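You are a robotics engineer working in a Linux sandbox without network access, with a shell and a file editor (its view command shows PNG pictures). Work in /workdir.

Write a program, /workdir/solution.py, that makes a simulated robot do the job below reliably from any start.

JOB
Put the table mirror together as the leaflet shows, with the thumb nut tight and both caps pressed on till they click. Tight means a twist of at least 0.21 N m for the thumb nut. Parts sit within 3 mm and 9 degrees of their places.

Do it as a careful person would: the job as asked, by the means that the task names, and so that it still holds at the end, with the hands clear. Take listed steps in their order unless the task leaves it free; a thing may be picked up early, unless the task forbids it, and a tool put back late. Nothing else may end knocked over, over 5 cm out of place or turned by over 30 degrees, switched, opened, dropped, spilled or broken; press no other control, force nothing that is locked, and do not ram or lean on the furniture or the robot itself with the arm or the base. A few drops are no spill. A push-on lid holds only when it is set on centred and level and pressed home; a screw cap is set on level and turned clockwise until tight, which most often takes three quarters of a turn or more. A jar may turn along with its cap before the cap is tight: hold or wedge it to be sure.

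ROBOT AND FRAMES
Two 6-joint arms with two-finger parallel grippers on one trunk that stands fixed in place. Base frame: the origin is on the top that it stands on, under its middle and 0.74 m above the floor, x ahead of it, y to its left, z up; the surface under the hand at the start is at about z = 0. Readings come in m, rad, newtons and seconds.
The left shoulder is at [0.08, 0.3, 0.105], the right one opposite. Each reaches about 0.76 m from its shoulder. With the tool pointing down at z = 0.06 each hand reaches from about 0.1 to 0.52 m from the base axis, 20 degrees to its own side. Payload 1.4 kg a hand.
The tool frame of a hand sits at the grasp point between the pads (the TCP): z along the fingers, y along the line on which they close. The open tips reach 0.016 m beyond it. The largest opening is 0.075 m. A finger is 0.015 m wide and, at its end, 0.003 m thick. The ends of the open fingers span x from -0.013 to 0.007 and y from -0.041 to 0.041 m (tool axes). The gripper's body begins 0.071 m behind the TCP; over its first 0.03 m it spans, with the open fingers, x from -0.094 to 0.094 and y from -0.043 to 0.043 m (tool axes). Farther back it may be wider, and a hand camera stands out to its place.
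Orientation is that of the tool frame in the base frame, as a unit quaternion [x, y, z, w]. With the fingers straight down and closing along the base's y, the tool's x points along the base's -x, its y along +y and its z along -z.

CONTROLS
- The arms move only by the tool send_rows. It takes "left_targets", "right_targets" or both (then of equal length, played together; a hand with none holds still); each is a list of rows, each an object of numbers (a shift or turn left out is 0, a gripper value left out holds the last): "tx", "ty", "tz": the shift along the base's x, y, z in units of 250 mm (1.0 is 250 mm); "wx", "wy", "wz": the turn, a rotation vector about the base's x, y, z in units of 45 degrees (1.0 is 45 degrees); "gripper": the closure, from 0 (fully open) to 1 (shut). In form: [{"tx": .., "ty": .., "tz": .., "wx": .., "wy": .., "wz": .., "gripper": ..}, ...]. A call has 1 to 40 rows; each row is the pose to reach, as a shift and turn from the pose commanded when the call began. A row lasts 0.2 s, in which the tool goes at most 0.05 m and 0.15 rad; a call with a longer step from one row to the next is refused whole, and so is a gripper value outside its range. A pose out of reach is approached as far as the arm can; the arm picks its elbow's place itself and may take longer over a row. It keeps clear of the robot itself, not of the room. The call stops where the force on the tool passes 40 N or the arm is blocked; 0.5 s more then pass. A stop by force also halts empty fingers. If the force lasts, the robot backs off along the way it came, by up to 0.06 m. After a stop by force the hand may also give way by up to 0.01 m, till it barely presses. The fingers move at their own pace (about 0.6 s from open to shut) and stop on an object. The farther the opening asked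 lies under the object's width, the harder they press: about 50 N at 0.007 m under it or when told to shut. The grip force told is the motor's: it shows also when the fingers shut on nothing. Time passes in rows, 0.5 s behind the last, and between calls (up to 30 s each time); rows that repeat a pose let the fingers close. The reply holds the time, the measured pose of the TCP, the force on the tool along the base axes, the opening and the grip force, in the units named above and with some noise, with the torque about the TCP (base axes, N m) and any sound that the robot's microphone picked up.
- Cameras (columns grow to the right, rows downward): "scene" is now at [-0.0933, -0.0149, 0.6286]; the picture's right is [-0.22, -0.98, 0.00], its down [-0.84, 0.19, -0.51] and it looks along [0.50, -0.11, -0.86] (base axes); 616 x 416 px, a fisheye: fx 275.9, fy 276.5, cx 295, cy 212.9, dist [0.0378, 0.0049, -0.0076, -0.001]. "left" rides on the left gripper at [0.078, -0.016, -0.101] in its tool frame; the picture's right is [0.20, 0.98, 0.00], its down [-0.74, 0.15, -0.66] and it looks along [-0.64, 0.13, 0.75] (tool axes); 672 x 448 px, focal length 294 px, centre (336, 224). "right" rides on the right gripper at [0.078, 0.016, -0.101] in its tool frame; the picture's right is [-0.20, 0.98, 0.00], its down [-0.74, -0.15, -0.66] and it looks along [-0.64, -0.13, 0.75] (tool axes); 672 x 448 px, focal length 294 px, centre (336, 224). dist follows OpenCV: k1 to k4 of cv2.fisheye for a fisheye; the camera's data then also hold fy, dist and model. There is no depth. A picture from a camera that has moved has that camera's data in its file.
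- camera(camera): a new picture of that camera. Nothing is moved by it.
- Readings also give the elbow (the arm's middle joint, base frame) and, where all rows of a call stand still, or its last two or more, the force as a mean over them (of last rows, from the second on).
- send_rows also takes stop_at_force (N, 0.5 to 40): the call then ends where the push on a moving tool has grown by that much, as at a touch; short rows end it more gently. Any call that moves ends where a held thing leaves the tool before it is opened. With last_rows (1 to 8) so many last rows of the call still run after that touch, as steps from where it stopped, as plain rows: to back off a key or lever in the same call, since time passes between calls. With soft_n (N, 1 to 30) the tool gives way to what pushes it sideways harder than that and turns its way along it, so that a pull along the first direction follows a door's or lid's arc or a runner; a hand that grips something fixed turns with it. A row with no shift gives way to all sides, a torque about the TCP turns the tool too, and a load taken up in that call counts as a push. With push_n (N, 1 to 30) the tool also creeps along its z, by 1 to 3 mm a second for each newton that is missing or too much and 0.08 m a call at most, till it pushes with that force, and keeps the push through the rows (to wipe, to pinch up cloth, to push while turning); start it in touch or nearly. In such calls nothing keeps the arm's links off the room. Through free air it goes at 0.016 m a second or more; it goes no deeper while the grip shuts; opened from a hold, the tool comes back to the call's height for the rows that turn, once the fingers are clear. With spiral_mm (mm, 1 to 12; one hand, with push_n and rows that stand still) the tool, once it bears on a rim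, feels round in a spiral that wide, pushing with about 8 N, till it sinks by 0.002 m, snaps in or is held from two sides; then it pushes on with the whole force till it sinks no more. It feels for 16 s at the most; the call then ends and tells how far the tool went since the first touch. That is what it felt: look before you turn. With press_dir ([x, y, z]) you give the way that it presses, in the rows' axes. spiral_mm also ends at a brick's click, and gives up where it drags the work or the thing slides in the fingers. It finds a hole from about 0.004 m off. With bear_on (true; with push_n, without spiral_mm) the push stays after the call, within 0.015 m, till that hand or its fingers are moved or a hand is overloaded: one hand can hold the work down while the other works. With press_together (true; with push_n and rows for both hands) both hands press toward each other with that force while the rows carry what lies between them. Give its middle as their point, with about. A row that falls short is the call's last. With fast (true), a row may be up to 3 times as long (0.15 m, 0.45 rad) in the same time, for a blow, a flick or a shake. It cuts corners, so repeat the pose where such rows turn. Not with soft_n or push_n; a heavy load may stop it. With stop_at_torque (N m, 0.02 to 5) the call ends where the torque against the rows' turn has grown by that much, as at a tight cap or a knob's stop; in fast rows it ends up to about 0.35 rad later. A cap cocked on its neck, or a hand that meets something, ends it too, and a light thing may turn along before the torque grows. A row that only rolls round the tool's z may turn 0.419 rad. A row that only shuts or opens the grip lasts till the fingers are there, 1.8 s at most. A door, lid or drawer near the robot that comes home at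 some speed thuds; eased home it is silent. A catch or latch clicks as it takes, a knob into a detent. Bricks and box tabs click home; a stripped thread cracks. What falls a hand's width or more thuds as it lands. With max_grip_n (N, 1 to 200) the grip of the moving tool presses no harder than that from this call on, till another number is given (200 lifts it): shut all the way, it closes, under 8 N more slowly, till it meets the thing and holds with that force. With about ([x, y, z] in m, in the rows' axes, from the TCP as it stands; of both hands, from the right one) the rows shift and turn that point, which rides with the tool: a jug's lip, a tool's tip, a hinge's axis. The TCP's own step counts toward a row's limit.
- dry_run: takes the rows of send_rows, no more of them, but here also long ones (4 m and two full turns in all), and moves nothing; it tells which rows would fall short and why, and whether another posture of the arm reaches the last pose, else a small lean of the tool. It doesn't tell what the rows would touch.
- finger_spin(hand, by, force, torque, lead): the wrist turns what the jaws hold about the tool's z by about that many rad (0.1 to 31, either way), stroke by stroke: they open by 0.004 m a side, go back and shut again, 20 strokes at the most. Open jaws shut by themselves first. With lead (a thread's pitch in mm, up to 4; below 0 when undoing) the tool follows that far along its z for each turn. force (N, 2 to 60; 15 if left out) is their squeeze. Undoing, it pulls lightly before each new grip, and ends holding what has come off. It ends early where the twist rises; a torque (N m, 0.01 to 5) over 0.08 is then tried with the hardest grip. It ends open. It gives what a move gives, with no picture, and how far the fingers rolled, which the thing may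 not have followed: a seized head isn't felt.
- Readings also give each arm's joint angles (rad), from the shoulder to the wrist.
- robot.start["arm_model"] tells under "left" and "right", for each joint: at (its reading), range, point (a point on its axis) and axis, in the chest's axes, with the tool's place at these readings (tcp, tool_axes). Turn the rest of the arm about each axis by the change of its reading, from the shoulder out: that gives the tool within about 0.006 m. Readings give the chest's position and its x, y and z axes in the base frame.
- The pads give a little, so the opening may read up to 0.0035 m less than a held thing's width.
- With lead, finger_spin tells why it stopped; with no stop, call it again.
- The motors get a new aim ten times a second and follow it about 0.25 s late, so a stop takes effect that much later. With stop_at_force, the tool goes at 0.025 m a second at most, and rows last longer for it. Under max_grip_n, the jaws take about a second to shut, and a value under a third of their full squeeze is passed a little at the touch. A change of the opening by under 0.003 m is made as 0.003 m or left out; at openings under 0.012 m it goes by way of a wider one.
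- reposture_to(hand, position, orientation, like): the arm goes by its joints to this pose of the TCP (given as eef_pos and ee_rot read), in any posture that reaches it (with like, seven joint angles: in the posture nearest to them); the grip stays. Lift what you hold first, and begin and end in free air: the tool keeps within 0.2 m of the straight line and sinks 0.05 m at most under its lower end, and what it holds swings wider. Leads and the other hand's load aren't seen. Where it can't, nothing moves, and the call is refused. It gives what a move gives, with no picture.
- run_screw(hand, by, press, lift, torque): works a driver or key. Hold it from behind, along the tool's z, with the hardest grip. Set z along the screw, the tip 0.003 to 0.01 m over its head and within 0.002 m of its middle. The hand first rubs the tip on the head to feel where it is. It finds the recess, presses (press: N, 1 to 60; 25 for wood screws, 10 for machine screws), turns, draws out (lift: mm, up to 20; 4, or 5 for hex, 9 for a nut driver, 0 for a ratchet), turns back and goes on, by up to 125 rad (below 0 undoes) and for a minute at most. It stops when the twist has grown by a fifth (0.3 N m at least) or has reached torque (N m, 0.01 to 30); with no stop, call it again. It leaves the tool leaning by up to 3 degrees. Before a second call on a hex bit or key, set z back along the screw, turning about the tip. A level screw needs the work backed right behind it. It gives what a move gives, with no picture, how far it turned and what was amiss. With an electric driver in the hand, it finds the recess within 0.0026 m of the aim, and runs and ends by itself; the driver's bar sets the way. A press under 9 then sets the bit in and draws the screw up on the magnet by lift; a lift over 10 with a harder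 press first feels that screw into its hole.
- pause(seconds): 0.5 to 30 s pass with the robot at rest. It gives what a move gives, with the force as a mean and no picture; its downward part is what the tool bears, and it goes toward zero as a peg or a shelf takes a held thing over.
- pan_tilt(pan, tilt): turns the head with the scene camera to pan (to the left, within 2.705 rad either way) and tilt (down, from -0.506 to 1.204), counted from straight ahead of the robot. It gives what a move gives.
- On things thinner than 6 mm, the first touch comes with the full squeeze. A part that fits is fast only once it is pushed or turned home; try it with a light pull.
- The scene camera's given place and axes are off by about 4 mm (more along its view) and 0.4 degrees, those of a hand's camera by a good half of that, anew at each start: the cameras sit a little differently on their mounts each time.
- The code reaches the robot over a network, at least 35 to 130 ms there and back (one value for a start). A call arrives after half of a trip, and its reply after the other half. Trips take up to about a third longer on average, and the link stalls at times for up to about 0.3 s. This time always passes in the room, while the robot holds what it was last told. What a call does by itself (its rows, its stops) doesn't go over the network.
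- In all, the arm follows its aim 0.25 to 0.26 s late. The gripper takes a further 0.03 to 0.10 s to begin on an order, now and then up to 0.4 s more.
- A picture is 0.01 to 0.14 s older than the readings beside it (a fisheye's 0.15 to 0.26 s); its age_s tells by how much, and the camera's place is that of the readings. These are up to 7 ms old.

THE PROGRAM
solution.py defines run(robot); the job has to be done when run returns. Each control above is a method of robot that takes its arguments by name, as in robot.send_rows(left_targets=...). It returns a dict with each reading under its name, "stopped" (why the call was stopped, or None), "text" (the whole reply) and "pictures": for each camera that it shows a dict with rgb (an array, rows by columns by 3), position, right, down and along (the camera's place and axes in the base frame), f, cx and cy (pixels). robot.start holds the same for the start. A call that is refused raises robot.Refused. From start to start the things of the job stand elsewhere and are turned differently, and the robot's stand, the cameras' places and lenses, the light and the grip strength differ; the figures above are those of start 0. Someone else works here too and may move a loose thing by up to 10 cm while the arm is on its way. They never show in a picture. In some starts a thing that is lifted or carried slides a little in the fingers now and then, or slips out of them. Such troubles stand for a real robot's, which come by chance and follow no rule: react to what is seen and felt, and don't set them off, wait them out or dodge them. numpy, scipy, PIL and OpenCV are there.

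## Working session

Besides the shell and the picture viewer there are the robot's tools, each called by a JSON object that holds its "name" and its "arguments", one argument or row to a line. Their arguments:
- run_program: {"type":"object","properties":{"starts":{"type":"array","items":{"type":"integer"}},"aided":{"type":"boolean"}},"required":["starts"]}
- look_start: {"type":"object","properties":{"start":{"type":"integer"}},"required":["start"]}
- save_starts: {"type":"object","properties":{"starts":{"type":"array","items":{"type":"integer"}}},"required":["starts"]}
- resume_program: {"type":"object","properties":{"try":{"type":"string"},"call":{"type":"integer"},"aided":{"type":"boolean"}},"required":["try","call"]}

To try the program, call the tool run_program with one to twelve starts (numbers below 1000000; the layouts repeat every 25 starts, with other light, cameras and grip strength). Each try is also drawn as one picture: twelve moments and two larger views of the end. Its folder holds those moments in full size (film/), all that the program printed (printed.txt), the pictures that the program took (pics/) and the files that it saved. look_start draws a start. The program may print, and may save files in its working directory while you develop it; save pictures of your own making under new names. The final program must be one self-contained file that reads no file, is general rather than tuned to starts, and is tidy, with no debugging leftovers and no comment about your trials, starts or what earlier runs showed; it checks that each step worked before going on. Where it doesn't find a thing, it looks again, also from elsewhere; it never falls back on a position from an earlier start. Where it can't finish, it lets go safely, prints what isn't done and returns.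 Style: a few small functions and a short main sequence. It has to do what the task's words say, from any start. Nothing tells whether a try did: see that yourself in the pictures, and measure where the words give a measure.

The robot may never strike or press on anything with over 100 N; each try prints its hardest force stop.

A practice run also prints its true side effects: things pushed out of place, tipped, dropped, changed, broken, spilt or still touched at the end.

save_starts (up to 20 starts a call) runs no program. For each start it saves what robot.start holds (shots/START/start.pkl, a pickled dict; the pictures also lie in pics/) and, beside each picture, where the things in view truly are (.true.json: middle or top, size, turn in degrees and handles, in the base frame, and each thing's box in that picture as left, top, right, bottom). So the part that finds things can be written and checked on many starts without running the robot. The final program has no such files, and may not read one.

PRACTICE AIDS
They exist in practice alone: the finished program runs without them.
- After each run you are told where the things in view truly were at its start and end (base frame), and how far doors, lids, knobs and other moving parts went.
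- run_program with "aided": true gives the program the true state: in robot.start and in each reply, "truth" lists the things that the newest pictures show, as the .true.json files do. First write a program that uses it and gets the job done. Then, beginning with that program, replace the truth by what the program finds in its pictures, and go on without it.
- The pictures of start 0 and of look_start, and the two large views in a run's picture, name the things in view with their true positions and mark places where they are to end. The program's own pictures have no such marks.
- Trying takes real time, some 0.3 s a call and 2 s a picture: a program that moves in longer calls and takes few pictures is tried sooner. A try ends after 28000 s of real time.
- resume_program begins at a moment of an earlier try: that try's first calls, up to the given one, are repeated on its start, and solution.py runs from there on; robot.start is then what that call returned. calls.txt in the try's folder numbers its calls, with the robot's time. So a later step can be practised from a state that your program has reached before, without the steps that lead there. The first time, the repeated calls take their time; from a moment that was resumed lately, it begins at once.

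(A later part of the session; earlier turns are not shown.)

```bash
cd /workdir; cat src/d_belief.py src/e_vision.py
```

```text
# ---------------------------------------------------------------- what is where

class Belief:
    """Kalman filter over a tree of frames and the joints' error terms, six numbers each."""

    def __init__(self):
        self.value, self.parent, self.rows, self.arms = {}, {}, {}, {}
        self.cov = np.zeros((0, 0))

    def define(self, name, value, sigma, parent=None):
        """Enters a frame or term anew, with nothing known of it but this."""
        if name not in self.rows:
            self.rows[name] = slice(len(self.cov), len(self.cov) + 6)
            self.cov = np.pad(self.cov, (0, 6))
        self.value[name], self.parent[name] = value, parent
        self.cov[self.rows[name]] = self.cov[:, self.rows[name]] = 0
        self.loosen(name, sigma)

    def loosen(self, name, sigma, along=np.eye(4)):
        """Allows for an unseen motion of a frame, about and along the axes of a pose within it."""
        effect = adjoint(along) * sigma
        self.cov[self.rows[name], self.rows[name]] += effect @ effect.T

    def fade(self, name, kept, sigma):
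        """Lets an error term drift toward a new random value."""
        self.value[name] = frame(*np.split(unframe(self.value[name]) * kept, 2))
        self.cov[self.rows[name]] *= kept
        self.cov[:, self.rows[name]] *= kept
        self.loosen(name, sigma * np.sqrt(1 - kept ** 2))

    def locate(self, name):
        """Pose of a frame in the room, and how it depends on the filter's state."""
        if name is None:
            return np.eye(4), np.zeros((6, len(self.cov)))
        pose, jacobian = self.locate(self.parent[name])
        if name in self.arms:
            arm = self.arms[name]
            q = arm.q + arm.bend(arm.q)
            tool = arm.forward(q)
            pose, jacobian, joints = pose @ tool, adjoint(inv(tool)) @ jacobian, arm.jacobian(q)
            for term, factor in arm.terms(arm.q):
                jacobian[:, self.rows[term]] += joints * factor
        jacobian = adjoint(inv(self.value[name])) @ jacobian
        jacobian[:, self.rows[name]] += np.eye(6)
        return pose @ self.value[name], jacobian

    def pose(self, name):
        return self.locate(name)[0]

    def relate(self, origin, name):
        """Pose of one frame as seen from another, and how it depends on the state."""
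        (a, by_a), (b, by_b) = self.locate(origin), self.locate(name)
        return inv(a) @ b, by_b - adjoint(inv(b) @ a) @ by_a

    def doubt(self, origin, name):
        jacobian = self.relate(origin, name)[1]
        return jacobian @ self.cov @ jacobian.T + 1e-12 * np.eye(6)

    def settle(self, origin, name, pose, information):
        """Takes in a measurement, given the most likely relative pose that follows from it."""
        gain = self.cov @ self.relate(origin, name)[1].T
        doubt = self.doubt(origin, name)
        for _ in range(3):
            change = gain @ np.linalg.solve(doubt, unframe(inv(self.relate(origin, name)[0]) @ pose))
            for key, rows in self.rows.items():
                value, step = self.value[key], change[rows]
                self.value[key] = value + step if value.ndim == 1 else value @ frame(step[:3], step[3:])
        self.cov -= gain @ np.linalg.solve(np.eye(6) + information @ doubt, information) @ gain.T
        self.cov = (self.cov + self.cov.T) / 2

    def insist(self, origin, name, pose, sigma):
        """Takes in that one frame has this pose as seen from another."""
        now, doubt = self.relate(origin, name)[0], self.doubt(origin, name)
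        step = doubt @ np.linalg.solve(doubt + np.diag(sigma ** 2), unframe(inv(now) @ pose))
        self.settle(origin, name, now @ frame(step[:3], step[3:]), np.diag(sigma ** -2.0))

    def lineage(self, name):
        """A frame and all those that it rides on."""
        return [] if name is None else [name] + self.lineage(self.parent[name])

    def swap(self, one, other):
        for table in (self.value, self.parent, self.rows):
            table[one], table[other] = table[other], table[one]

    def attach(self, name, parent):
        """From now on the frame rides with another parent."""
        pose, jacobian = self.relate(parent, name)
        change = np.eye(len(self.cov))
        change[self.rows[name]] = jacobian
        self.value[name], self.parent[name], self.cov = pose, parent, change @ self.cov @ change.T


# ---------------------------------------------------------------- pictures

# Warmth is log(red / blue) less that of the table: none of a class, full from, full up to, none again.
WARMTH = {"orange": (0.4, 0.8, 9, 10), "wood": (0.3, 0.6, 1.1, 1.5), "cream": (0.06, 0.2, 0.5, 0.7),
          "paper": (0.19, 0.28, 1.5, 2), "grey": (0.02, 0.1, 0.3, 0.45), "metal": (-0.2, -0.1, 0.25, 0.4),
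          "table": (-0.25, -0.15, 0.08, 0.18)}
COMPASS = ring(1, 0)[:, :2]
BALL = np.vstack([ring(np.cos(angle), np.sin(angle)) for angle in np.linspace(-1.2, 1.2, 5)])


def blocked(solids, pose, points, margin):
    """Which of the camera's sight lines to these points pass through one of the solids."""
    back = inv(pose)
    eye, points, hit = back[:3, 3], carry(back, points), np.zeros(len(points), bool)
    rays = (points - eye) / norm(points - eye, axis=1)[:, None]
    for planes, corners in solids:
        middle = corners.mean(0)
        near = ~hit & (norm(np.cross(rays, middle - eye), axis=1) < norm(corners - middle, axis=1).max() + 2 * MM)
        if near.any():
            a = planes[:, :3] @ eye + planes[:, 3] - margin
            b = points[near] @ planes[:, :3].T + planes[:, 3] - margin
            crossing = a / np.where(a == b, 1e-12, a - b)
            enter = np.where((a > 0) & (b <= 0), crossing, 0).max(1)
            leave = np.where((a <= 0) & (b > 0), crossing, 1).min(1)
            hit[near] = (enter < leave) & ~((a > 0) & (b > 0)).any(1)
    return hit


def read(image, pixels):
    """The image's values at these places."""
    flat = pixels.reshape(-1, 2).astype(np.float32)
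    grid = np.pad(flat, ((0, 1024 - len(flat) % 1024), (0, 0))).reshape(-1, 1024, 2)
    values = cv2.remap(image, grid, None, cv2.INTER_LINEAR, borderMode=cv2.BORDER_REPLICATE)
    return values.reshape((-1,) + image.shape[2:])[:len(flat)].reshape(pixels.shape[:-1] + image.shape[2:])


class View:
    """One picture. Points and poses are given in its camera's frame."""

    def __init__(self, camera, picture):
        self.camera, self.dist = camera, picture.get("dist")
        self.rgb = picture["rgb"].astype(np.float32)
        self.focal = np.array([picture["f"], picture.get("fy", picture["f"])])
        self.centre = np.array([picture["cx"], picture["cy"]]) - 0.5
        self.smooth = cv2.GaussianBlur(self.rgb, (0, 0), 0.7)
        self.warmth = np.log((self.smooth[..., 0] + 4) / (self.smooth[..., 2] + 4))
        self.things, self.balls, self.slopes = {}, np.zeros((0, 4)), {}

    def project(self, points):
        radius = norm(points[..., :2], axis=-1, keepdims=True) + 1e-9
        angle = np.minimum(np.arctan2(radius, points[..., 2:]), 1.45)
        bent = np.tan(angle) if self.dist is None else angle * np.polyval([*self.dist[::-1], 1], angle ** 2)
        return points[..., :2] / radius * bent * self.focal + self.centre

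    def inside(self, pixels):
        return ((pixels > 3) & (pixels < np.array(self.rgb.shape[1::-1]) - 4)).all(-1)

    def likeness(self, colour):
        return np.interp(self.warmth, WARMTH[colour], [0, 1, 1, 0]).astype(np.float32)

    def slope(self, pixels, normals, blur):
        """Strength of the colour change across and along edges with these normals."""
        if blur not in self.slopes:
            image = cv2.GaussianBlur(self.rgb, (0, 0), blur)
            self.slopes[blur] = [cv2.Sobel(image, cv2.CV_32F, k, 1 - k) / 8 for k in (1, 0)]
        gx, gy = (read(image, pixels) for image in self.slopes[blur])
        nx, ny = normals[..., :1], normals[..., 1:]
        return norm(gx * nx + gy * ny, axis=-1), norm(gx * ny - gy * nx, axis=-1)

    def visible(self, points, name=None, pose=None):
        """Which points show, with the named thing at this pose and all else where it is believed."""
        shows = self.inside(self.project(points)) & (points[:, 2] > 0.03)
        length = norm(points, axis=1)[:, None]
        along = np.clip(points / length @ self.balls[:, :3].T, 0, length)
        shows &= (norm(self.balls[:, :3], axis=1) ** 2 - along * (2 * points / length @ self.balls[:, :3].T - along)
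                  > self.balls[:, 3] ** 2).all(1)
        for other, place in self.things.items():
            if other != name and shows.any():
                shows[shows] = ~blocked(shape_of(other).solids, place, points[shows], 0.3 * MM)
        if name is not None and shows.any():
            shows[shows] = ~blocked(shape_of(name).solids, pose, points[shows], -0.2 * MM)
        return shows

    def cover(self):
        """Where the robot and the known things fill the picture."""
        cover = np.pad(np.zeros_like(self.warmth)[1:-1, 1:-1], 1, constant_values=1)
        hulls = [carry(pose, corners) for name, pose in self.things.items() for _, corners in shape_of(name).solids]
        hulls = [(hull[::len(hull) // 12 + 1, None] + hull).reshape(-1, 3) / 2 if len(hull) < 20 else hull for hull in hulls]
        for points in hulls + [ball[:3] + ball[3] * BALL for ball in self.balls]:
            if points[:, 2].max() > 0.02:
                cv2.fillConvexPoly(cover, cv2.convexHull(np.int32(self.project(points[points[:, 2] > 0.02]).round())), 1)
        return cover

    def rater(self, name):
        """Gives a function that tells how much the picture looks like a thing at a pose, shifted in many ways."""
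        shape, cover = shape_of(name), self.cover()
        like = self.likeness({"grey": "metal"}.get(shape.colour, shape.colour))
        inner = like * (1 - cover) + 0.3 * cover
        outer = np.maximum(self.likeness("table"), 0.8 * (1 - like))
        paint = shape.paint[np.random.default_rng(0).integers(len(shape.paint), size=60)]

        def rate(pose, shifts):
            rating, live = np.zeros(len(shifts)), np.arange(len(shifts))
            for count in (3, 10, 60):
                pixels = self.project(shifts[live, None] + carry(pose, paint[:count]))
                filled = read(inner, pixels).mean(1)
                live, pixels, filled = (values[filled > 0.4] for values in (live, pixels, filled))
            colour = np.median(read(self.smooth, pixels), axis=1)[:, None, None]
            pixels = self.project(shifts[live, None] + carry(pose, shape.hull))
            gap = np.maximum(2.5, shape.grain * self.focal[0] / norm(shifts[live] + pose[:3, 3], axis=1))
            rim = np.take_along_axis(pixels, np.argmax(pixels @ COMPASS.T, 1)[..., None], 1) + COMPASS * gap[:, None, None]
            sides = np.roll(rim, -1, 1) - rim
            rim, length = rim[:, :, None] + sides[:, :, None] * [[0.15], [0.5], [0.85]], norm(sides, axis=-1)
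            contrast = np.clip(abs(np.log((colour + 8) / (read(self.smooth, rim) + 8))).max(-1) / 0.12, 0, 1)
            apart = np.where(read(cover, rim) > 0.5, 0.6, read(outer, rim) * contrast).mean(-1)
            rating[live] = filled * ((apart * length).sum(1) / length.sum(1)) ** 2
            return rating

        return rate

    def outline(self, name, pose):
        """Points on a thing's visible edges, their normals in the picture, and which are its painted rim."""
        shape = shape_of(name)
        facing = np.einsum("eij,ej->ei", shape.faces, inv(pose)[:3, 3] - shape.edges[:, 0])
        ends = self.project(carry(pose, shape.edges))
        length = np.minimum(norm(ends[:, 1] - ends[:, 0], axis=1), 400) * (facing.prod(1) <= 0)
        total = np.cumsum(length)
        marks = np.arange(0.5, total[-1], max(1.5, total[-1] / 1000))
        edge = np.searchsorted(total, marks)
        run = shape.edges[edge, 1] - shape.edges[edge, 0]
        points = shape.edges[edge, 1] - run * ((total[edge] - marks) / length[edge])[:, None]
        shows = np.flatnonzero(self.visible(carry(pose, points), name, pose))
        shows = shows[::len(shows) // 300 + 1]
        edge, run, points = edge[shows], run[shows], points[shows]
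        seen = carry(pose, points)
        aside = np.cross(seen, run @ pose[:3, :3].T)
        aside *= (norm(seen, axis=1) / norm(aside, axis=1) / self.focal[0])[:, None]
        left, right = (blocked(shape.solids, pose, 3 * (seen + k * aside), 0) for k in (-1, 1))
        ahead = self.project(carry(pose, points + 1e-3 * run)) - self.project(seen)
        normals = ahead[:, ::-1] * [1, -1] / norm(ahead, axis=1)[:, None]
        outward = np.sum(normals * (self.project(seen + aside) - self.project(seen)), 1) * (0.5 - right)
        return points, normals * np.where(outward < 0, -1, 1)[:, None], ~(left & right) & shape.painted[edge]

    def motion(self, points, pose):
        """Pixels of a thing's points, and how they move with a small motion of the thing."""
        pixels = self.project(carry(pose, points))
        nudged = self.project(carry(pose @ frame(np.eye(6, 3) * 1e-6, np.eye(6, 3, -3) * 1e-6), points))
        return pixels, np.moveaxis(nudged - pixels, 0, -1) * 1e6

    def align(self, name, pose, doubt):
        """A rough pose by trying many within the doubt; also how many pixels it may still be off."""
        points, normals, rim = self.outline(name, pose)
        if rim.sum() < 12:
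            return pose, 2
        few = slice(None, None, len(points) // 80 + 1)
        (pixels, motion), normals, rim = self.motion(points[few], pose), normals[few], rim[few]
        root, colour = np.linalg.cholesky(doubt), shape_of(name).colour
        reach = np.median(norm(motion @ root, axis=(1, 2)))
        draws, best = np.random.default_rng(0).normal(size=(900, 6)) * 1.3, np.zeros(6)
        draws[0], share = 0, 1
        while reach * share > 1.5:
            blur = min(4, round(reach * share / 6 + 0.8))
            tries = best + share * draws
            moved = pixels + np.moveaxis(motion @ root @ tries.T, -1, 0)
            across, along = self.slope(moved, normals, blur)
            score = np.clip((across - along) * blur / 8, 0, 1)
            if colour:
                like = self.likeness(colour)
                score += rim * (read(like, moved - normals * (blur + 1)) - read(like, moved + normals * (blur + 1)) / 2)
            best, share = tries[np.argmax(score.mean(1) - 0.004 * (tries ** 2).sum(1))], share * 0.4
        return pose @ frame(*np.split(root @ best, 2)), min(2 + reach / 2, 5)

    def nearest_edges(self, pixels, normals, reach):
        """Offsets to the likeliest edges along the normals, and how clear these are."""
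        steps = np.arange(-reach - 0.5, reach + 0.51, 0.5)
        across, along = self.slope(pixels[:, None] + steps[:, None] * normals[:, None], normals[:, None], 0.6)
        across = cv2.GaussianBlur(across, (3, 1), 0, borderType=cv2.BORDER_REPLICATE)
        before, here, after = across[:, :-2], across[:, 1:-1], across[:, 2:]
        peak = (here > before) & (here >= after) & (here > 2.5) & (along[:, 1:-1] < 0.6 * here)
        best = np.arange(len(pixels)), np.argmax(peak * np.sqrt(here) * np.exp(-1.4 * (steps[1:-1] / reach) ** 2), 1)
        finer = 0.25 * (before - after) / np.minimum(before - 2 * here + after, -1e-6)
        return steps[1:-1][best[1]] + finer[best] * peak[best], (peak * np.minimum(here / 8, 1))[best]

    def fit(self, name, believed, doubt, start):
        """Fits a thing's edges. Gives the share of its rim that was found, its pose and the information."""
        pose, first = self.align(name, start, doubt)
        for reach in (first, first, 3, 2.5, 2, 2)[2 * (first < 3):]:
            points, normals, rim = self.outline(name, pose)
            if rim.sum() < 12:
                return None
            pixels, motion = self.motion(points, pose)
            offset, clear = self.nearest_edges(pixels, normals, reach)
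            sigma = np.hypot(0.3, 0.15 * MM * self.focal[0] / norm(carry(pose, points.mean(0)[None])))
            weight = clear / (1 + (offset / (0.25 * reach)) ** 2) / sigma ** 2 / (1 + len(points) / 20)
            rows = np.c_[np.einsum("ni,nij->nj", normals, motion), rim, offset]
            sums = rows.T @ (rows * weight[:, None])
            sums -= np.outer(sums[6], sums[6]) / (sums[6, 6] + 0.25 ** -2)  # blur may swell or shrink the rim
            information, stiffness = sums[:6, :6], inv(doubt)
            step = np.linalg.solve(information + stiffness, sums[:6, 7] - stiffness @ unframe(inv(believed) @ pose))
            pose = pose @ frame(step[:3], step[3:])
        found = (clear > 0) * np.clip(2 - 1.6 * abs(offset - rows[:, :6] @ step), 0, 1)
        return found[rim].mean(), pose, information, rim.sum()
```

```bash
cd /workdir; cat src/f_hand.py src/g_world.py
```

```text
def between(stops, count):
    """Evenly spaced points from each stop to the next."""
    return np.vstack([np.linspace(a, b, count) for a, b in zip(stops, stops[1:])])


# Balls (middle and radius) that cover the gripper behind its fingers, and the mast of the head.
PALM = np.array([(x, y, -85, 17) for x in (-80, -55, -30, -5) for y in (-48, -24, 0, 24, 48)]
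                + [(-44, 0, -115, 36), (-44, 0, -145, 36), (15, 0, -112, 20), (45, 0, -116, 20)]) * MM
MAST = np.linspace((0, 0, 0, 0.035), (-0.08, 0, 0.4, 0.03), 12)
FINGER_POINTS = np.vstack([between(np.r_[loop, loop[:1]], 2 + int(np.ptp(loop[:, 0]) / 12))
                           for loop in between(FINGER_LOOPS, 3).reshape(-1, 4, 3)[1::2]]) * MM
PLAY = spread(0.4, 0.08)
REACH = np.array([0.4, 0.4, 0.35, 0.25, 0.2, 0.12])  # about how far a turn of each joint moves the hand


class Arm(Linkage):
    """One arm with its gripper. q are its readings; angles are what the joints truly have."""

    def __init__(self, start, side, belief):
        super().__init__(start, side)
        self.side, self.belief, self.held = side, belief, None
        self.q, self.opening = self.inverse(self.start_tool), start[side + "_grip_width"]
        self.heading, self.slack, self.pressed = np.zeros(6), np.zeros(6), np.zeros(6)
        picture = start["pictures"][side]
        self.mount = inv(self.start_tool) @ camera_pose(picture)
        belief.arms[side] = self
        belief.define(side + " base", frame(), spread(0, 0))
        belief.loosen(side + " base", spread(3, [0.7, 1.2, 0.7]), frame(self.pivots[0]))
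        belief.define(side + " offset", np.zeros(6), np.full(6, 0.025))
        belief.define(side + " sag", np.array([0, 0.9, 2, 4, 6, 1]) * 1e-3, np.array([0.1, 1, 1, 3, 3, 1]) * 1e-3)
        belief.define(side + " slack", -np.array([2.5, 0.8, 0.5, 0.5, 1, 1]) * 1e-3, np.r_[1.5, [0.7] * 5] * 1e-3)
        belief.define(side, frame(), PLAY, side + " base")
        belief.define(side + " camera", self.mount, spread(2, 0.3), side)
        belief.define("hand " + side, frame(), spread(0.15, 0.1), side)

    def terms(self, q):
        return (self.side + " offset", 1), (self.side + " sag", self.gravity(q)), (self.side + " slack", self.slack)

    def bend(self, q):
        """True joint angles less the readings."""
        return sum(self.belief.value[term] * factor for term, factor in self.terms(q))

    def angles(self):
        return self.q + self.bend(self.q)

    def tool_at(self, angles):
        return self.belief.value[self.side + " base"] @ self.forward(angles) @ self.belief.value[self.side]

    def solve(self, tool):
        return self.inverse(inv(self.belief.value[self.side + " base"]) @ tool @ inv(self.belief.value[self.side]))

    def room_to_move(self, angles):
        return self.leeway(angles - self.bend(self.q))

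    def moved(self, q):
        """Takes in new readings."""
        change, self.q = q - self.q, q
        self.slack = np.clip(self.slack + change / np.maximum(-self.belief.value[self.side + " slack"], 1e-3), -1, 1)
        self.belief.fade(self.side, np.exp(-min(norm(change), 0.01) * 8 - norm(change) * 3), PLAY)

    def balls(self, angles):
        """Middles and radii of balls over base and upper arm (8), forearm (8), wrist, palm and camera."""
        links, share = self.links(angles), np.eye(6)
        limbs = np.r_[share[:1], between(share[1:4], 7), share[4:5]] @ carry(links, self.pivots[:, None])[..., 0, :]
        motor = carry(links[..., 3, :, :], self.pivots[4:5] + 0.07 * X)
        hand = np.r_[PALM, np.c_[carry(self.mount, square(9, 9, -12) * MM), [14 * MM] * 4]]
        middles = np.concatenate([limbs, motor, carry(self.tool_at(angles), hand[:, :3])], -2)
        return middles, np.r_[[0.05] * 8, [0.042] * 8, 0.035, hand[:, 3]]


# ---------------------------------------------------------------- the world

LOOSE = ("foot", "crossbar", "column", "cap 1", "cap 2", "nut")
FIXED = ("leaflet", "rack", "holder")
STORED = {"post 1": ("holder", frame([0.033, 0, 0.008])), "post 2": ("holder", frame([-0.033, 0, 0.008])),
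          "mirror": ("rack", frame(Z * 0.08))}
WIDTH = {"foot": 10, "column": 25.5, "crossbar": 23, "nut": 29, "post": 16, "mirror": 12.6, "cap": 22.8}
PARK = np.array([0, -0.6, 1.75, 1.45, np.pi / 2, 0])


class World:
    """The robot with all that it knows of the room."""

    def __init__(self, robot):
        self.robot, self.belief, self.tints = robot, Belief(), {}
        self.arms = {side: Arm(robot.start, side, self.belief) for side in SIDES}
        self.missing, self.unsure, self.decoys = set(LOOSE + FIXED), set(), []
        self.places = [arm.start_tool[:3, 3] for arm in self.arms.values()] + [(-0.1, 0.35, 0), (-0.1, -0.35, 0)]
        self.clicks = 0
        self.belief.define("head", frame(), spread(0, 0))
        self.belief.define("scene camera", frame(), spread([4, 4, 6], 0.5), "head")
        for name in self.missing:
            self.belief.define(name, frame(), spread(0, 0))
        for name, (stand, pose) in STORED.items():
            self.belief.define(name, pose, spread([0.7, 0.5, 0.3], [1.5, 1.5 * (stand == "holder"), 1]), stand)

    def poses(self, *without):
        """Where all things are that have been found."""
        return {name: self.belief.pose(name) for name in (*FIXED, *LOOSE, *STORED)
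                if name not in without and self.missing.isdisjoint(self.belief.lineage(name))}

    def holder(self):
        return next((arm for arm in self.arms.values() if arm.held), None)

    def unsettle(self, name, size):
        """Allows for a thing to have slid by about so many millimetres, in the ways that it can."""
        parent = self.belief.parent[name]
        if parent in self.arms:
            pads = inv(self.belief.value[name]) @ frame(Z * 8 * MM)
            self.belief.loosen(name, size * spread([1, 0.05, 1], [0.2, 2, 0.2]), pads)
        else:
            self.belief.loosen(name, size * (spread([0.3, 0.3, 0.8], 0.5) if parent else spread([1, 1, 0], [0, 0, 1.5])))

    def jostle(self, size):
        """Allows for the foot to have been pushed, and for the parts on it to have shifted in their play."""
        self.unsettle("foot", size)
        for name in ("post 1", "post 2"):
            if self.belief.parent[name] == "crossbar":
                self.belief.loosen(name, size * spread(0.1, [0.7, 0.7, 0.5]))

    def lose(self, name):
        self.belief.define(name, self.belief.pose(name), spread(0, 0))
        self.missing.add(name)
        self.unsure.discard(name)

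    # ------------------------------------------------------------ seeing

    def view(self, camera, picture=None):
        """Makes a picture ready for measuring, with all that may hide a thing in it."""
        picture = picture or self.robot.camera(camera=camera)["pictures"][camera]
        belief, view = self.belief, View(camera + " camera", picture)
        told = camera_pose(picture)
        if camera == "scene" and norm(unframe(inv(told) @ belief.value["head"])) > 2e-3:
            belief.define("head", told, spread(1, 0.15))
        self.arrange(view)
        if camera not in self.tints:
            table = np.mgrid[0.1:0.55:0.01, -0.35:0.35:0.01, 0:1].reshape(3, -1).T
            table = carry(inv(view.pose), table)
            self.tints[camera] = np.percentile(read(view.warmth, view.project(table[view.visible(table)])), 30)
        view.warmth -= self.tints[camera]
        return view

    def arrange(self, view, posture=None):
        """Tells a view where everything is; with a posture, as its own arm would see it from there."""
        own = self.arms.get(kind(view.camera))
        view.pose = self.belief.pose(view.camera) if posture is None else own.tool_at(posture) @ own.mount
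        back = inv(view.pose)
        view.things = {name: back @ pose for name, pose in {**self.poses(), "stand": frame()}.items()}
        view.balls = np.c_[carry(back, MAST[:, :3]), MAST[:, 3]]
        for side, arm in self.arms.items():
            angles = posture if arm is own and posture is not None else arm.angles()
            tool = view.things["palm " + side] = back @ arm.tool_at(angles)
            for k, flip in enumerate((np.eye(4), np.diag([1.0, -1, 1, 1]))):
                view.things[f"finger {side} {k}"] = tool @ flip @ frame(Y * arm.opening / 2)
            middles, radii = arm.balls(angles)
            view.balls = np.r_[view.balls, np.c_[carry(back, middles), radii][:14 if arm is own else None]]

    def measure(self, view, name):
        """Fits one thing. Gives whether it was found, or None where too little of it should show."""
        believed, doubt = self.belief.relate(view.camera, name)[0], self.belief.doubt(view.camera, name)
        swing = np.sqrt(doubt[5, 5])
        fits = [view.fit(name, believed, doubt, believed @ spin(k * swing))
                for k in ((0, -1, 1) if swing > 6 * DEG else (0,))]
        fits = [fit for fit in fits if fit]
        if not fits:
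            return None
        share, pose, information, count = max(fits, key=lambda fit: fit[0])
        self.last = share, count, pose, believed
        if share > 0.62 + 3 / count:
            self.belief.settle(view.camera, name, pose, information)
            self.arrange(view)
            return True
        return False if count > 25 else None

    def measure_all(self, view):
        """Measures the things that are near enough, the most telling first."""
        distance = {name: norm(view.things[name][:3, 3]) for name in self.poses("leaflet")}
        names = [name for name in distance if distance[name] < max(0.4, 1.6 * view.pose[2, 3])]
        names.sort(key=lambda name: -len(shape_of(name).paint) / distance[name] ** 2)
        return {name: self.measure(view, name) for name in names}

    def seek(self, view, name):
        """Measures a thing that is not quite where it was believed to be."""
        for size in (3, 9):
            for other in set(self.belief.lineage(name)) & {name, *LOOSE}:
                self.unsettle(other, size)
            found = self.measure(view, name)
            if found is not False:
                return found
        return False

    def look(self, arm, *needed):
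        """Measures with a hand's camera. Gives for each thing whether it was found; some must not be absent."""
        view = self.view(arm.side)
        seen = self.measure_all(view)
        for name in needed:
            if seen.get(name) is False:
                seen[name] = self.seek(view, name)
            if seen.get(name) is False:
                self.unsure |= {name, self.belief.lineage(name)[-1]} if name != arm.held else set()
                raise Trouble(f"the {name} is not where it should be")
        return seen

    # ------------------------------------------------------------ moving

    def take(self, reply):
        """Takes in the readings of a reply."""
        self.clicks += bool(re.search(r"heard:.*(snap|click)", reply["text"]))
        for side, arm in self.arms.items():
            tool = arm.forward(np.array(reply[side + "_joint angles"])[arm.used])
            tool[:3, 3] = reply[side + "_eef_pos"]
            arm.moved(arm.inverse(tool))
            arm.opening = reply[side + "_grip_width"]
        return reply

    def follow(self, arm, path, opening=None, press=False, **options):
        """Leads an arm through true joint angles, aiming ahead of each joint by its friction."""
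        anchor = arm.angles() + arm.pressed
        path, headings = np.r_[[anchor], path], [arm.heading]
        for angles in path[1:]:
            turned = (abs(angles - anchor) > 5e-4) | ((angles - anchor) * headings[-1] > 0)
            headings.append(np.where(turned, np.sign(angles - anchor), headings[-1]))
            anchor = np.where(turned, angles, anchor)
        slack = self.belief.value[arm.side + " slack"]
        aims = path - arm.bend(path) + slack * (arm.slack - headings) + arm.friction(path) * headings
        reply = self.send(arm, arm.forward(np.clip(aims, *(arm.limits + [0.004, -0.004]).T)), opening, options)
        if not (press or arm.pressed.any() or reply["stopped"]) and abs(path - path[0]).max() < 0.2:
            overshoot = (arm.angles() - path[-1]) * headings[-1] * (headings[-1] * arm.heading < 0)
            arm.drag *= 1 - np.clip(0.2 * overshoot / arm.friction(path[-1]), -0.2, 0.2)
        far = abs(np.diff(path, axis=0)).sum(0) > 0.02
        arm.heading, arm.slack = headings[-1], np.where(far, headings[-1], arm.slack)
        arm.pressed = (path[-1] - arm.angles()) * press
        if reply["stopped"]:
            arm.heading, arm.pressed = np.zeros(6), np.zeros(6)
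        if arm.held and arm.opening < 0.4 * WIDTH[kind(arm.held)] * MM:
            name, arm.held = arm.held, None
            self.lose(name)
            raise Trouble(f"the {name} has slipped out of the fingers")
        if reply["stopped"] and not options:
            raise Trouble(f"the {arm.side} arm was stopped")
        return reply

    def send(self, arm, aims, opening, options):
        """Sends rows through these poses, the first of which is the one now commanded."""
        poses = [aims[0]]
        for aim in aims[1:]:
            poses += list(line(poses[-1], aim, 0.045))
        poses += poses[-1:] * 2
        for first in range(0, len(poses) - 1, 40):
            origin, rows = poses[first], []
            for pose in poses[first + 1:first + 41]:
                row = np.r_[(pose - origin)[:3, 3] / 0.25, unframe(pose @ inv(origin))[3:] / (45 * DEG)]
                rows.append(dict(zip(("tx", "ty", "tz", "wx", "wy", "wz"), row.tolist())))
            if opening is not None:
                rows[0]["gripper"] = float(np.clip(1 - opening / OPEN, 0, 1))
            reply = self.take(self.robot.send_rows(**{arm.side + "_targets": rows}, **options))
            if reply["stopped"]:
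                break
        return reply

    def grip(self, arm, opening):
        row = {"gripper": float(np.clip(1 - opening / OPEN, 0, 1))}
        self.take(self.robot.send_rows(**{arm.side + "_targets": [row] * 3}))

    def glide(self, arm, goal, pace=0.015, **options):
        """Moves the tool straight to a true pose."""
        path = arm.solve(line(arm.tool_at(arm.angles() + arm.pressed), goal, pace))
        if arm.room_to_move(path).min() < 0.01:
            raise Trouble(f"the {arm.side} arm is at the end of its reach")
        return self.follow(arm, path, **options)

    def travel(self, arm, goal, opening=None):
        """Takes an arm round all obstacles to these joint angles."""
        load = arm.held and carry(self.belief.value[arm.held], shape_of(arm.held).points[::12])
        widths = {arm.opening, opening or arm.opening}
        stops = [arm.angles()] + Room(self, self.poses(arm.held)).route(arm, goal, list(widths), load)
        path = []
        for a, b in zip(stops, stops[1:]):
            path += list(np.linspace(a, b, int(norm((b - a) * REACH) / 0.03) + 2)[1:]) + [b]
        if arm.held:
            self.unsettle(arm.held, 3)
        self.follow(arm, path, opening)

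    def rise(self, arm, height):
        """Lifts the tool straight up, or draws it back along itself where it can go no higher."""
        tool = self.belief.pose(arm.side)
        goals = frame(Z * height) @ tool, tool @ frame(-Z * height)
        self.glide(arm, goals[int(arm.room_to_move(arm.solve(goals[0])) < 0.02)])

    def park(self, *arms):
        for arm in arms or self.arms.values():
            if norm(arm.angles() - PARK) > 0.1:
                if not arm.held and arm.opening < 0.032:
                    self.grip(arm, arm.opening + 0.02)
                try:
                    self.travel(arm, PARK, None if arm.held else OPEN)
                except Trouble:
                    self.rise(arm, 0.03)
                    self.travel(arm, PARK, None if arm.held else OPEN)
```

```bash
cd /workdir; cat src/h_plan.py src/i_search.py
```

```text
# ---------------------------------------------------------------- planning

def behind_leaflet(world, points):
    leaflet = world.belief.pose("leaflet")
    return ((points[..., :2] - leaflet[:2, 3]) @ leaflet[:2, 1] > 0.115) & ("leaflet" not in world.missing)


class Room:
    """Height map of what stands on the table, grown cell by cell so that balls can be looked up."""

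    CELL, CORNER, SIZE = 2.5 * MM, np.array([-0.35, -0.8]), (540, 640)

    def __init__(self, world, poses):
        self.arms = world.arms
        heights = self.walls(world) * np.int16(1000)
        for name, pose in {**poses, "stand": frame()}.items():
            points = carry(pose, shape_of(name).points)
            np.maximum.at(heights, self.cells(points), (points[:, 2] / MM).astype(np.int16))
        maps, kernels = [heights], [cv2.getStructuringElement(k, (3, 3)) for k in (cv2.MORPH_CROSS, cv2.MORPH_RECT)]
        for k in range(28):
            maps.append(cv2.dilate(maps[-1], kernels[k % 2]))
        self.maps = np.array(maps)

    @classmethod
    def cells(cls, points):
        cells = np.clip(np.round((points[..., :2] - cls.CORNER) / cls.CELL), 0, np.array(cls.SIZE) - 1).astype(int)
        return cells[..., 0], cells[..., 1]

    @classmethod
    def walls(cls, world):
        """Bars the space behind the leaflet, and all that is not near a place where a thing has been."""
        outside = np.ones(cls.SIZE, np.uint8)
        cv2.fillConvexPoly(outside, cv2.convexHull(np.int32(np.c_[cls.cells(np.array(world.places))[::-1]])), 0)
        grid = np.moveaxis(np.indices(cls.SIZE), 0, -1) * cls.CELL + cls.CORNER
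        return (cv2.distanceTransform(outside, cv2.DIST_L2, 5) * cls.CELL > 0.15) | behind_leaflet(world, grid)

    def above(self, points, radii):
        """Height of balls over what is under or beside them."""
        growth = np.clip(np.ceil(radii / self.CELL - 0.01), 0, len(self.maps) - 1).astype(int)
        return points[..., 2] - self.maps[(growth, *self.cells(points))] * MM

    def free(self, arm, angles, margin, opening, load=None, other=None):
        """Which postures keep this margin to the room, and are clear of the robot itself."""
        margin = np.reshape(margin, (-1, 1))
        points = [(FINGER_POINTS + Y * width / 2) * [1, sign, 1] for width in np.ravel(opening) for sign in (-1, 1)]
        points = carry(arm.tool_at(angles), np.vstack(points + ([] if load is None else [load])))
        middles, radii = arm.balls(angles)
        free = (self.above(points, margin) > margin - 2 * MM).all(1)
        free &= (self.above(middles[:, 4:], radii[4:] + margin) > radii[4:] + margin).all(1)
        partner = self.arms[SIDES[arm.side == "left"]]
        fixed = np.r_[np.column_stack(partner.balls(partner.angles() if other is None else other)), MAST]
        middles, radii = np.hstack([middles, points[:, ::12]]), np.r_[radii, np.full(len(points[0, ::12]), 0.005)]
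        gaps = cdist(middles.reshape(-1, 3), fixed[:, :3]) - fixed[:, 3]
        free &= (gaps.min(1).reshape(len(angles), -1) > radii + 0.012 + margin).all(1)
        own = norm(middles[:, 16:, None] - middles[:, None, :6], axis=-1).min(2) - radii[0] - radii[16:]
        return free & (own > 0.004).all(1) & (arm.room_to_move(angles) > 0.035)

    def route(self, arm, goal, opening, load):
        """Joint waypoints from the arm's posture to the goal."""
        ends = np.array([arm.angles(), goal])
        tips = arm.tool_at(ends)[:, :3, 3]

        def free(angles):
            away = cdist(arm.tool_at(angles)[:, :3, 3], tips).min(1)
            return self.free(arm, angles, np.clip(0.3 * away, 2 * MM, 14 * MM), opening, load) | (away < 8 * MM)

        def joined(a, b):
            return free(np.linspace(a, b, int(norm((b - a) * REACH) / 0.008) + 3)[1:-1]).all()

        rng = np.random.default_rng(0)
        if joined(*ends):
            return [goal]
        for width in (0.15, 0.3, 0.5, 0.8):
            nodes = ends[0] + np.diff(ends, axis=0) * rng.uniform(-0.2, 1.2, (700, 1)).clip(0, 1)
            nodes += rng.normal(size=nodes.shape) * width * rng.uniform(0.2, 1, (700, 1))
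            nodes = np.r_[ends, nodes[free(nodes)][:150]]
            costs, sound = cdist(nodes * REACH, nodes * REACH) ** 1.2 + 0.02, set()
            costs[0, 1] = costs[1, 0] = 0
            for _ in range(120):
                before, path = dijkstra(costs, indices=1, return_predecessors=True)[1], [0]
                while before[path[-1]] >= 0:
                    path.append(before[path[-1]])
                legs = [leg for leg in zip(path, path[1:]) if leg not in sound]
                for a, b in legs:
                    if joined(nodes[a], nodes[b]):
                        sound.add((a, b))
                    else:
                        costs[a, b] = costs[b, a] = 0
                if len(path) > 1 and sound.issuperset(legs):
                    return list(nodes[path[1:]])
        raise Trouble(f"no free way for the {arm.side} arm")


def grasps(name, height, yaws, pitches, x=0, back=0):
    """Tool poses in a part's frame, by style and by the part's symmetry; x and height are the pads'."""
    return [turns(name) @ frame(np.array([x, 0, height]) * MM, Z * yaw * DEG) @ spin(np.pi - pitch * DEG, Y)
            @ frame(-Z * (8 + back) * MM) for yaw in yaws for pitch in pitches]


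GRASPS = {name: np.array(styles) for name, styles in {
    "foot": grasps("foot", 50, range(0, 180, 20), (0, 20, 35)),
    "column": grasps("column", 33, [15], (0, 15, 30, 45)),
    "crossbar": grasps("crossbar", 9.5, [0], (0, 12, -15)) + grasps("crossbar", 11, [0], (24, 36, -30))
    + grasps("crossbar", 18, range(0, 360, 90), (0, 20, 40), x=80),
    "nut": grasps("nut", 11, [15], (0, 20)) + grasps("nut", 12.5, [15], (35, 45)),
    "post": grasps("post", 42, [0, 90], (0, 15, 25, 35, 45, -20, -35)),
    "mirror": grasps("mirror", 0, [0], (0, 15, 25, 35, 45, -20, -35), back=8)
    + grasps("mirror", 0, [0], (25, 40, 55, -30), back=35),
    "cap": grasps("cap", 12, [0], (15, 22, 30, -20, -32)) + grasps("cap", 13, [0], (38, 45)),
}.items()}
FIT_STYLES = {"crossbar": 6, "nut": 1}  # their other grasps only serve to bring them nearer
# The steps in the leaflet's order: what the part sits on, its seat there (x, z), and its way into the seat.
SEATS = {"column": ("foot", 0, 16, 71), "crossbar": ("foot", 0, 66, 21), "nut": ("foot", 0, 75.7, 11.3),
         "post 1": ("crossbar", 80, 9.7, 22), "post 2": ("crossbar", -80, 9.7, 22), "mirror": ("crossbar", 0, 95.5, 22),
         "cap 1": ("post 1", 0, 94, 8), "cap 2": ("post 2", 0, 94, 8)}
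DEPTH = {"holder": 18, "rack": 12}
HOVER = 10 * MM
RELAY = 3  # the effort of setting a part down on the way and taking it anew


def seat_on_parent(step):
    return frame(np.array([SEATS[step][1], 0, SEATS[step][2]]) * MM)


def seat_on_foot(step):
    return frame() if step == "foot" else seat_on_foot(SEATS[step][0]) @ seat_on_parent(step)


def seat(world, step):
    """Where a part belongs now. The mirror goes between the tops of the posts, however these lean."""
    if step == "mirror":
        a, b = ((world.belief.pose(post) @ frame(Z * 0.102))[:3, 3] for post in ("post 1", "post 2"))
        return frame((a + b) / 2 - Z * 0.0162, Z * np.arctan2(a[1] - b[1], a[0] - b[0]))
    return world.belief.pose(SEATS[step][0]) @ seat_on_parent(step)


def lift_for(world, name):
    """How far a part must rise to be clear of what it stands on or in."""
    parent = world.belief.parent[name]
    return (0 if parent is None else DEPTH.get(parent) or SEATS[name][3]) * MM + HOVER


def gape(name):
    """How far the fingers open beside a part."""
    return (WIDTH[kind(name)] + 20) * MM


def effort(arm, tools, lift, room=None, name=None):
    """How awkward it is to hold the tool at these poses and straight above; infinite where it can't be."""
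    low, high = arm.solve(tools), arm.solve(frame(Z * lift) @ tools)
    leeway = np.minimum(arm.room_to_move(low), arm.room_to_move(high))
    cost = np.where(leeway > 0.05, 0.08 / np.clip(leeway - 0.03, 0.01, 0.4), np.inf)
    cost += 1.5 * norm(tools[..., :2, 3] - arm.pivots[0, :2], axis=-1) + 0.3 * (1 + tools[..., 2, 2])
    cost += 0.3 * (tools[..., 2, 0] > 0.1)
    for margin, penalty in ((0, np.inf), (3 * MM, 1)) if room else ():
        fine, openings = np.isfinite(cost), (WIDTH[kind(name)] * MM, gape(name))
        if fine.any():
            cost[fine] += np.where(room.free(arm, low[fine], margin, openings, other=PARK)
                                   & room.free(arm, high[fine], margin, openings[0], other=PARK), 0, penalty)
    return cost


def efforts(world, name, poses, lift, room=None, stride=1):
    """Effort of holding a part at these poses, by arm and style of grasp."""
    tools = poses[..., None, None, :, :] @ GRASPS[kind(name)][:, ::stride]
    cost = np.stack([effort(arm, tools, lift, room, name).min(-1) for arm in world.arms.values()], -2)
    cost[..., FIT_STYLES.get(name, 99):] += 0.5
    return cost


def seat_efforts(world, step, seats, room=None):
    """The same for putting a part on its seat; a cap must then be held across the mirror."""
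    cost = efforts(world, step, seats, SEATS[step][3] * MM + HOVER, room, 1 + (kind(step) == "cap"))
    cost[..., FIT_STYLES.get(step, 99):] = np.inf
    return cost


def pick_efforts(world, name, poses):
    """The same for taking a part from among things at these poses."""
    room = Room(world, {other: pose for other, pose in poses.items() if other != name})
    return efforts(world, name, poses[name], lift_for(world, name), room)


def least(costs):
    return costs.min((-1, -2))


def step_effort(step, picks, seats):
    """Effort of a whole step. Posts and mirror can't be set down on the way."""
    direct = least(picks + seats)
    return direct if step in STORED else np.minimum(direct, least(picks) + least(seats) + RELAY)


def spots(world, name, room, yaws):
    """Poses on a grid in which a part would stand on free table."""
    places = np.mgrid[0.1:0.5:0.02, -0.36:0.37:0.02, 0:1].reshape(3, -1).T
    places = frame(places[:, None], np.outer(yaws, Z) * DEG).reshape(-1, 4, 4)
    points = carry(places, shape_of(name).hull) * [1, 1, 0]
    points = np.concatenate([points * share + places[:, None, :3, 3] * (1 - share) for share in (1, 0.6, 0.2)], 1)
    bases = [arm.pivots[0] * [1, 1, 0] for arm in world.arms.values()]
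    apart = cdist(points.reshape(-1, 3), bases).reshape(len(places), -1).min(1) > 0.11
    return places[apart & (room.above(points, np.array(0.015)) >= 0).all(1)]


def site_effort(world, site, picks):
    """Effort of all steps with the foot at this site, taking the finished mirror apart in thought."""
    start = world.poses()
    poses, total = {**start, "foot": site, **{step: site @ seat_on_foot(step) for step in SEATS}}, 0
    room = Room(world, poses)
    if not all(room.free(arm, PARK[None], 15 * MM, OPEN, other=PARK) for arm in world.arms.values()):
        return np.inf
    for step in reversed(SEATS):
        if np.isfinite(total):
            poses[step] = start[step]
            seats = seat_efforts(world, step, site @ seat_on_foot(step), Room(world, poses))
            total += step_effort(step, pick_efforts(world, step, poses), seats)
    if np.isfinite(total) and not np.allclose(site[:2, 3], start["foot"][:2, 3]):
        total += least(picks["foot"] + pick_efforts(world, "foot", poses))
    return total


def choose_site(world):
    """Where the foot should stand so that every step is within easy reach."""
    poses = world.poses()
    order = ["foot", *SEATS]
    picks = {name: pick_efforts(world, name, world.poses(*order[:k])) for k, name in enumerate(order)}
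    sites = np.r_[poses["foot"] @ turns("foot"), spots(world, "foot", Room(world, world.poses("foot")), range(0, 360, 15))]
    costs = np.r_[-1, -1, np.zeros(len(sites) - 2)]
    for step in sorted(SEATS, key=lambda step: step not in STORED):
        live = np.isfinite(costs)
        if live.any():
            costs[live] += step_effort(step, picks[step], seat_efforts(world, step, sites[live] @ seat_on_foot(step)))
    ranked = []
    while np.isfinite(costs.min()) and len(ranked) < 80 and np.isfinite([cost for cost, _ in ranked]).sum() < 6:
        k = costs.argmin()
        ranked.append((site_effort(world, sites[k], picks), k))
        costs[norm((sites - sites[k])[:, :2] @ [0.06, 0, 0, 1], axis=1) < 0.03] += 0.5
        costs[k] = np.inf
    if not ranked or np.isinf(min(ranked)[0]):
        raise Trouble("no place on the table suits all steps")
    return sites[min(ranked)[1]]


# ---------------------------------------------------------------- searching

# In the order of the search: the least score at which a thing counts as seen.
SCORES = {"leaflet": 0.45, "foot": 0.7, "rack": 0.6, "holder": 0.7, "crossbar": 0.7, "column": 0.85,
          "cap 1": 0.68, "cap 2": 0.68, "nut": 0.8}
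TABLE = np.mgrid[0:0.8:0.02, -0.56:0.57:0.02, 0.01:1].reshape(3, -1).T
NEAR = 0.36


def rate_places(world, view, name, riders):
    """Rated poses all over the table at which the picture looks like a thing with what rides on it."""
    shape, back = shape_of(name), inv(view.pose)
    step = max(4 * MM, 0.8 * shape.grain)
    grid = np.mgrid[-0.1:0.82:step, -0.6:0.6:step, 0:1].reshape(3, -1).T
    seen = carry(back, grid)
    grid = grid[view.inside(view.project(seen)) & (seen[:, 2] > 0.03) & ~behind_leaflet(world, grid)
                & (norm(seen, axis=1) < 2.2 * view.pose[2, 3])]
    arc, found = 2 * np.pi / shape.symmetry, []
    rate, others = view.rater(name), [(view.rater(other), pose) for other, pose in riders.items()]
    for turn in spin(np.arange(0, arc, 1.5 * step / shape.radius if shape.symmetry < 12 else arc)):
        places = grid[grid @ turn[:3, 1] > 0.2] if name == "leaflet" else grid
        shifts = places @ back[:3, :3].T
        ratings = rate(back @ turn, shifts)
        live = np.flatnonzero(ratings > 0.1)
        if others:
            ratings[live] += np.mean([other(back @ turn @ pose, shifts[live]) for other, pose in others], 0)
            ratings /= 2
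        found += [(ratings[k], frame(places[k]) @ turn) for k in live[np.argsort(-ratings[live])[:60]]]
    return found


def best_guess(world, view, name, decoys):
    """The score and pose of what is most like a thing in a picture, by colour, size and edges."""
    shape, back, things = shape_of(name), inv(view.pose), view.things
    riders = {other: world.belief.relate(name, other)[0] for other in SEATS if name in world.belief.lineage(other)[1:]}
    found, guesses = rate_places(world, view, name, riders), [(0, None)]
    doubt = np.diag((shape.grain * np.array([1, 1, 0.01, 0.1, 0.1, min(1 / shape.radius, 40)])) ** 2)
    while found and len(guesses) < 6:
        rating, pose = max(found, key=lambda place: place[0])
        found = [place for place in found if norm((place[1] - pose)[:3, 3]) > 3 * shape.grain]
        view.things = {**things, **{other: back @ pose @ place for other, place in riders.items()}}
        share, seen = (view.fit(name, back @ pose, doubt, back @ pose) or (0.4, back @ pose))[:2]
        failures = sum(other == kind(name) and norm(place - pose[:3, 3]) < 0.03 for other, place in decoys)
        guesses.append(((rating + share / 2) * 0.7 ** failures, view.pose @ seen))
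    view.things = things
    return max(guesses, key=lambda guess: guess[0])


def discover(world, view, decoys):
    """Enters the missing things that a picture shows."""
    belief = world.belief
    for name in SCORES:
        score, pose = best_guess(world, view, name, decoys) if name in world.missing else (0, None)
        if score > SCORES[name]:
            pose = turned_like(frame(pose[:3, 3] * [1, 1, 0], unframe(pose)[3:] * Z), belief.pose(name), name)
            belief.define(name, pose, spread([30, 30, 0.1], [0.1, 0.1, 15]))
            belief.insist(view.camera, name, inv(view.pose) @ pose,
                          spread([4, 4, 99], [99, 99, min(0.25 / shape_of(name).radius, 15)]))
            world.missing.remove(name)
            world.places.append(pose[:3, 3])
            world.arrange(view)
            if name != "leaflet":
                world.unsure.add(name)
                world.measure(view, name)


def inspect(world, view, decoys):
    """Checks the known things against a picture. Only a look from near settles whether one is there."""
    for name, found in world.measure_all(view).items():
        if name in view.things and name in world.unsure and norm(view.things[name][:3, 3]) < NEAR:
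            found = world.seek(view, name) if found is False else found
            if found:
                world.unsure.remove(name)
            elif found is False:
                decoys.append((kind(name), world.belief.pose(name)[:3, 3]))
                world.lose(name)
                world.arrange(view)
        elif found is False and name in LOOSE and world.belief.parent[name] is None:
            world.unsure.add(name)
    discover(world, view, decoys)


def clearness(view, points):
    """How well a view would show small things at these points, from 0 to 1."""
    points = carry(inv(view.pose), points)
    shows = view.visible(points) & (abs(view.project(points) - view.centre) < 0.87 * view.centre).all(1)
    return shows * np.interp(norm(points, axis=1), [0.3, NEAR, 0.6], [1, 0.6, 0.1])


def vantage(world, points, weights, rng):
    """The free arm and the posture from which its camera sees the most of these weighted points."""
    room, options = Room(world, world.poses()), []
    lowest = 0.2 if world.missing & set(FIXED) else 0.14
    for side, arm in world.arms.items():
        aims = points[rng.choice(len(points), 2000, p=weights / weights.sum())] - arm.pivots[0]
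        angles = rng.uniform([-0.4, -0.8, 0.4, -0.5, 1.1, -1.6], [0.4, 1, 2.4, 0.3, 2.04, 1.6], (2000, 6))
        angles[:, 0] += np.arctan2(aims[:, 1], aims[:, 0])
        angles[:, 3] += np.pi - angles[:, 1] - angles[:, 2]
        angles = angles[abs(arm.tool_at(angles)[:, 2, 3] - lowest - 0.05) < 0.05]
        view = View(side + " camera", world.robot.start["pictures"][side])
        for posture in angles[room.free(arm, angles, 0.03, OPEN, other=PARK)][:0 if arm.held else 80]:
            world.arrange(view, posture)
            options.append((clearness(view, points) ** 2 @ weights, side, posture))
    if not options:
        raise Trouble("no hand can get to where it could look")
    _, side, posture = max(options, key=lambda option: option[0])
    return world.arms[side], posture


def worth_seeing(world, unseen):
    """Points to look at and their weights: round the things in doubt, and where a missing one may be."""
    points = [carry(world.belief.pose(name), ring(0.7 * shape_of(name).radius + 0.012, 0.015, 8))
              for name in sorted(world.unsure)]
    weights = [np.full(8, 1 / 8)] * len(points)
    if world.missing:
        points, weights = points + [TABLE], weights + [2 * unseen / unseen.sum()]
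    return np.vstack(points), np.concatenate(weights)


def search(world):
    """Looks from ever new places till every thing is found and none is in doubt."""
    reach = cdist(TABLE, [arm.pivots[1] for arm in world.arms.values()]).min(1)
    unseen, decoys, rng = np.interp(reach, [0.5, 0.7], [1, 0.02]), [], np.random.default_rng(len(world.places))
    cameras = ["scene", *SIDES] if world.missing else ["scene"]
    world.park()
    for _ in range(12):
        for camera in cameras:
            view = world.view(camera)
            inspect(world, view, decoys)
            unseen *= 1 - (0.9 * view.visible(carry(inv(view.pose), TABLE)) if camera == "scene"
                           else 0.9 * clearness(view, TABLE))
        if not world.missing and not world.unsure:
            break
        unseen *= (Room(world, world.poses()).above(TABLE, np.array(0.005)) > 0) + 0.02 * ~behind_leaflet(world, TABLE)
        arm, posture = vantage(world, *worth_seeing(world, unseen), rng)
        world.park(*(other for other in world.arms.values() if other is not arm))
        world.travel(arm, posture)
        cameras = [arm.side] + ["scene"] * bool(world.missing)
    world.unsure.clear()
    world.park()
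    if world.missing:
        raise Trouble("not found: " + ", ".join(sorted(world.missing)))


def wake_up(world):
    """Clears the view, and learns how much the joints drag and where the hands' cameras sit."""
    world.take(world.robot.pan_tilt(pan=0, tilt=1.05))
    for side, arm in world.arms.items():
        world.follow(arm, np.linspace(arm.solve(frame(Z * 0.025) @ world.belief.pose(side)), PARK, 8))
        for sign in (1, -1, 1, -1, 1, 0):
            world.follow(arm, [PARK + 0.025 * sign])
        view = world.view(side)
        view.things = {}
        world.measure(view, "hand " + side)
```

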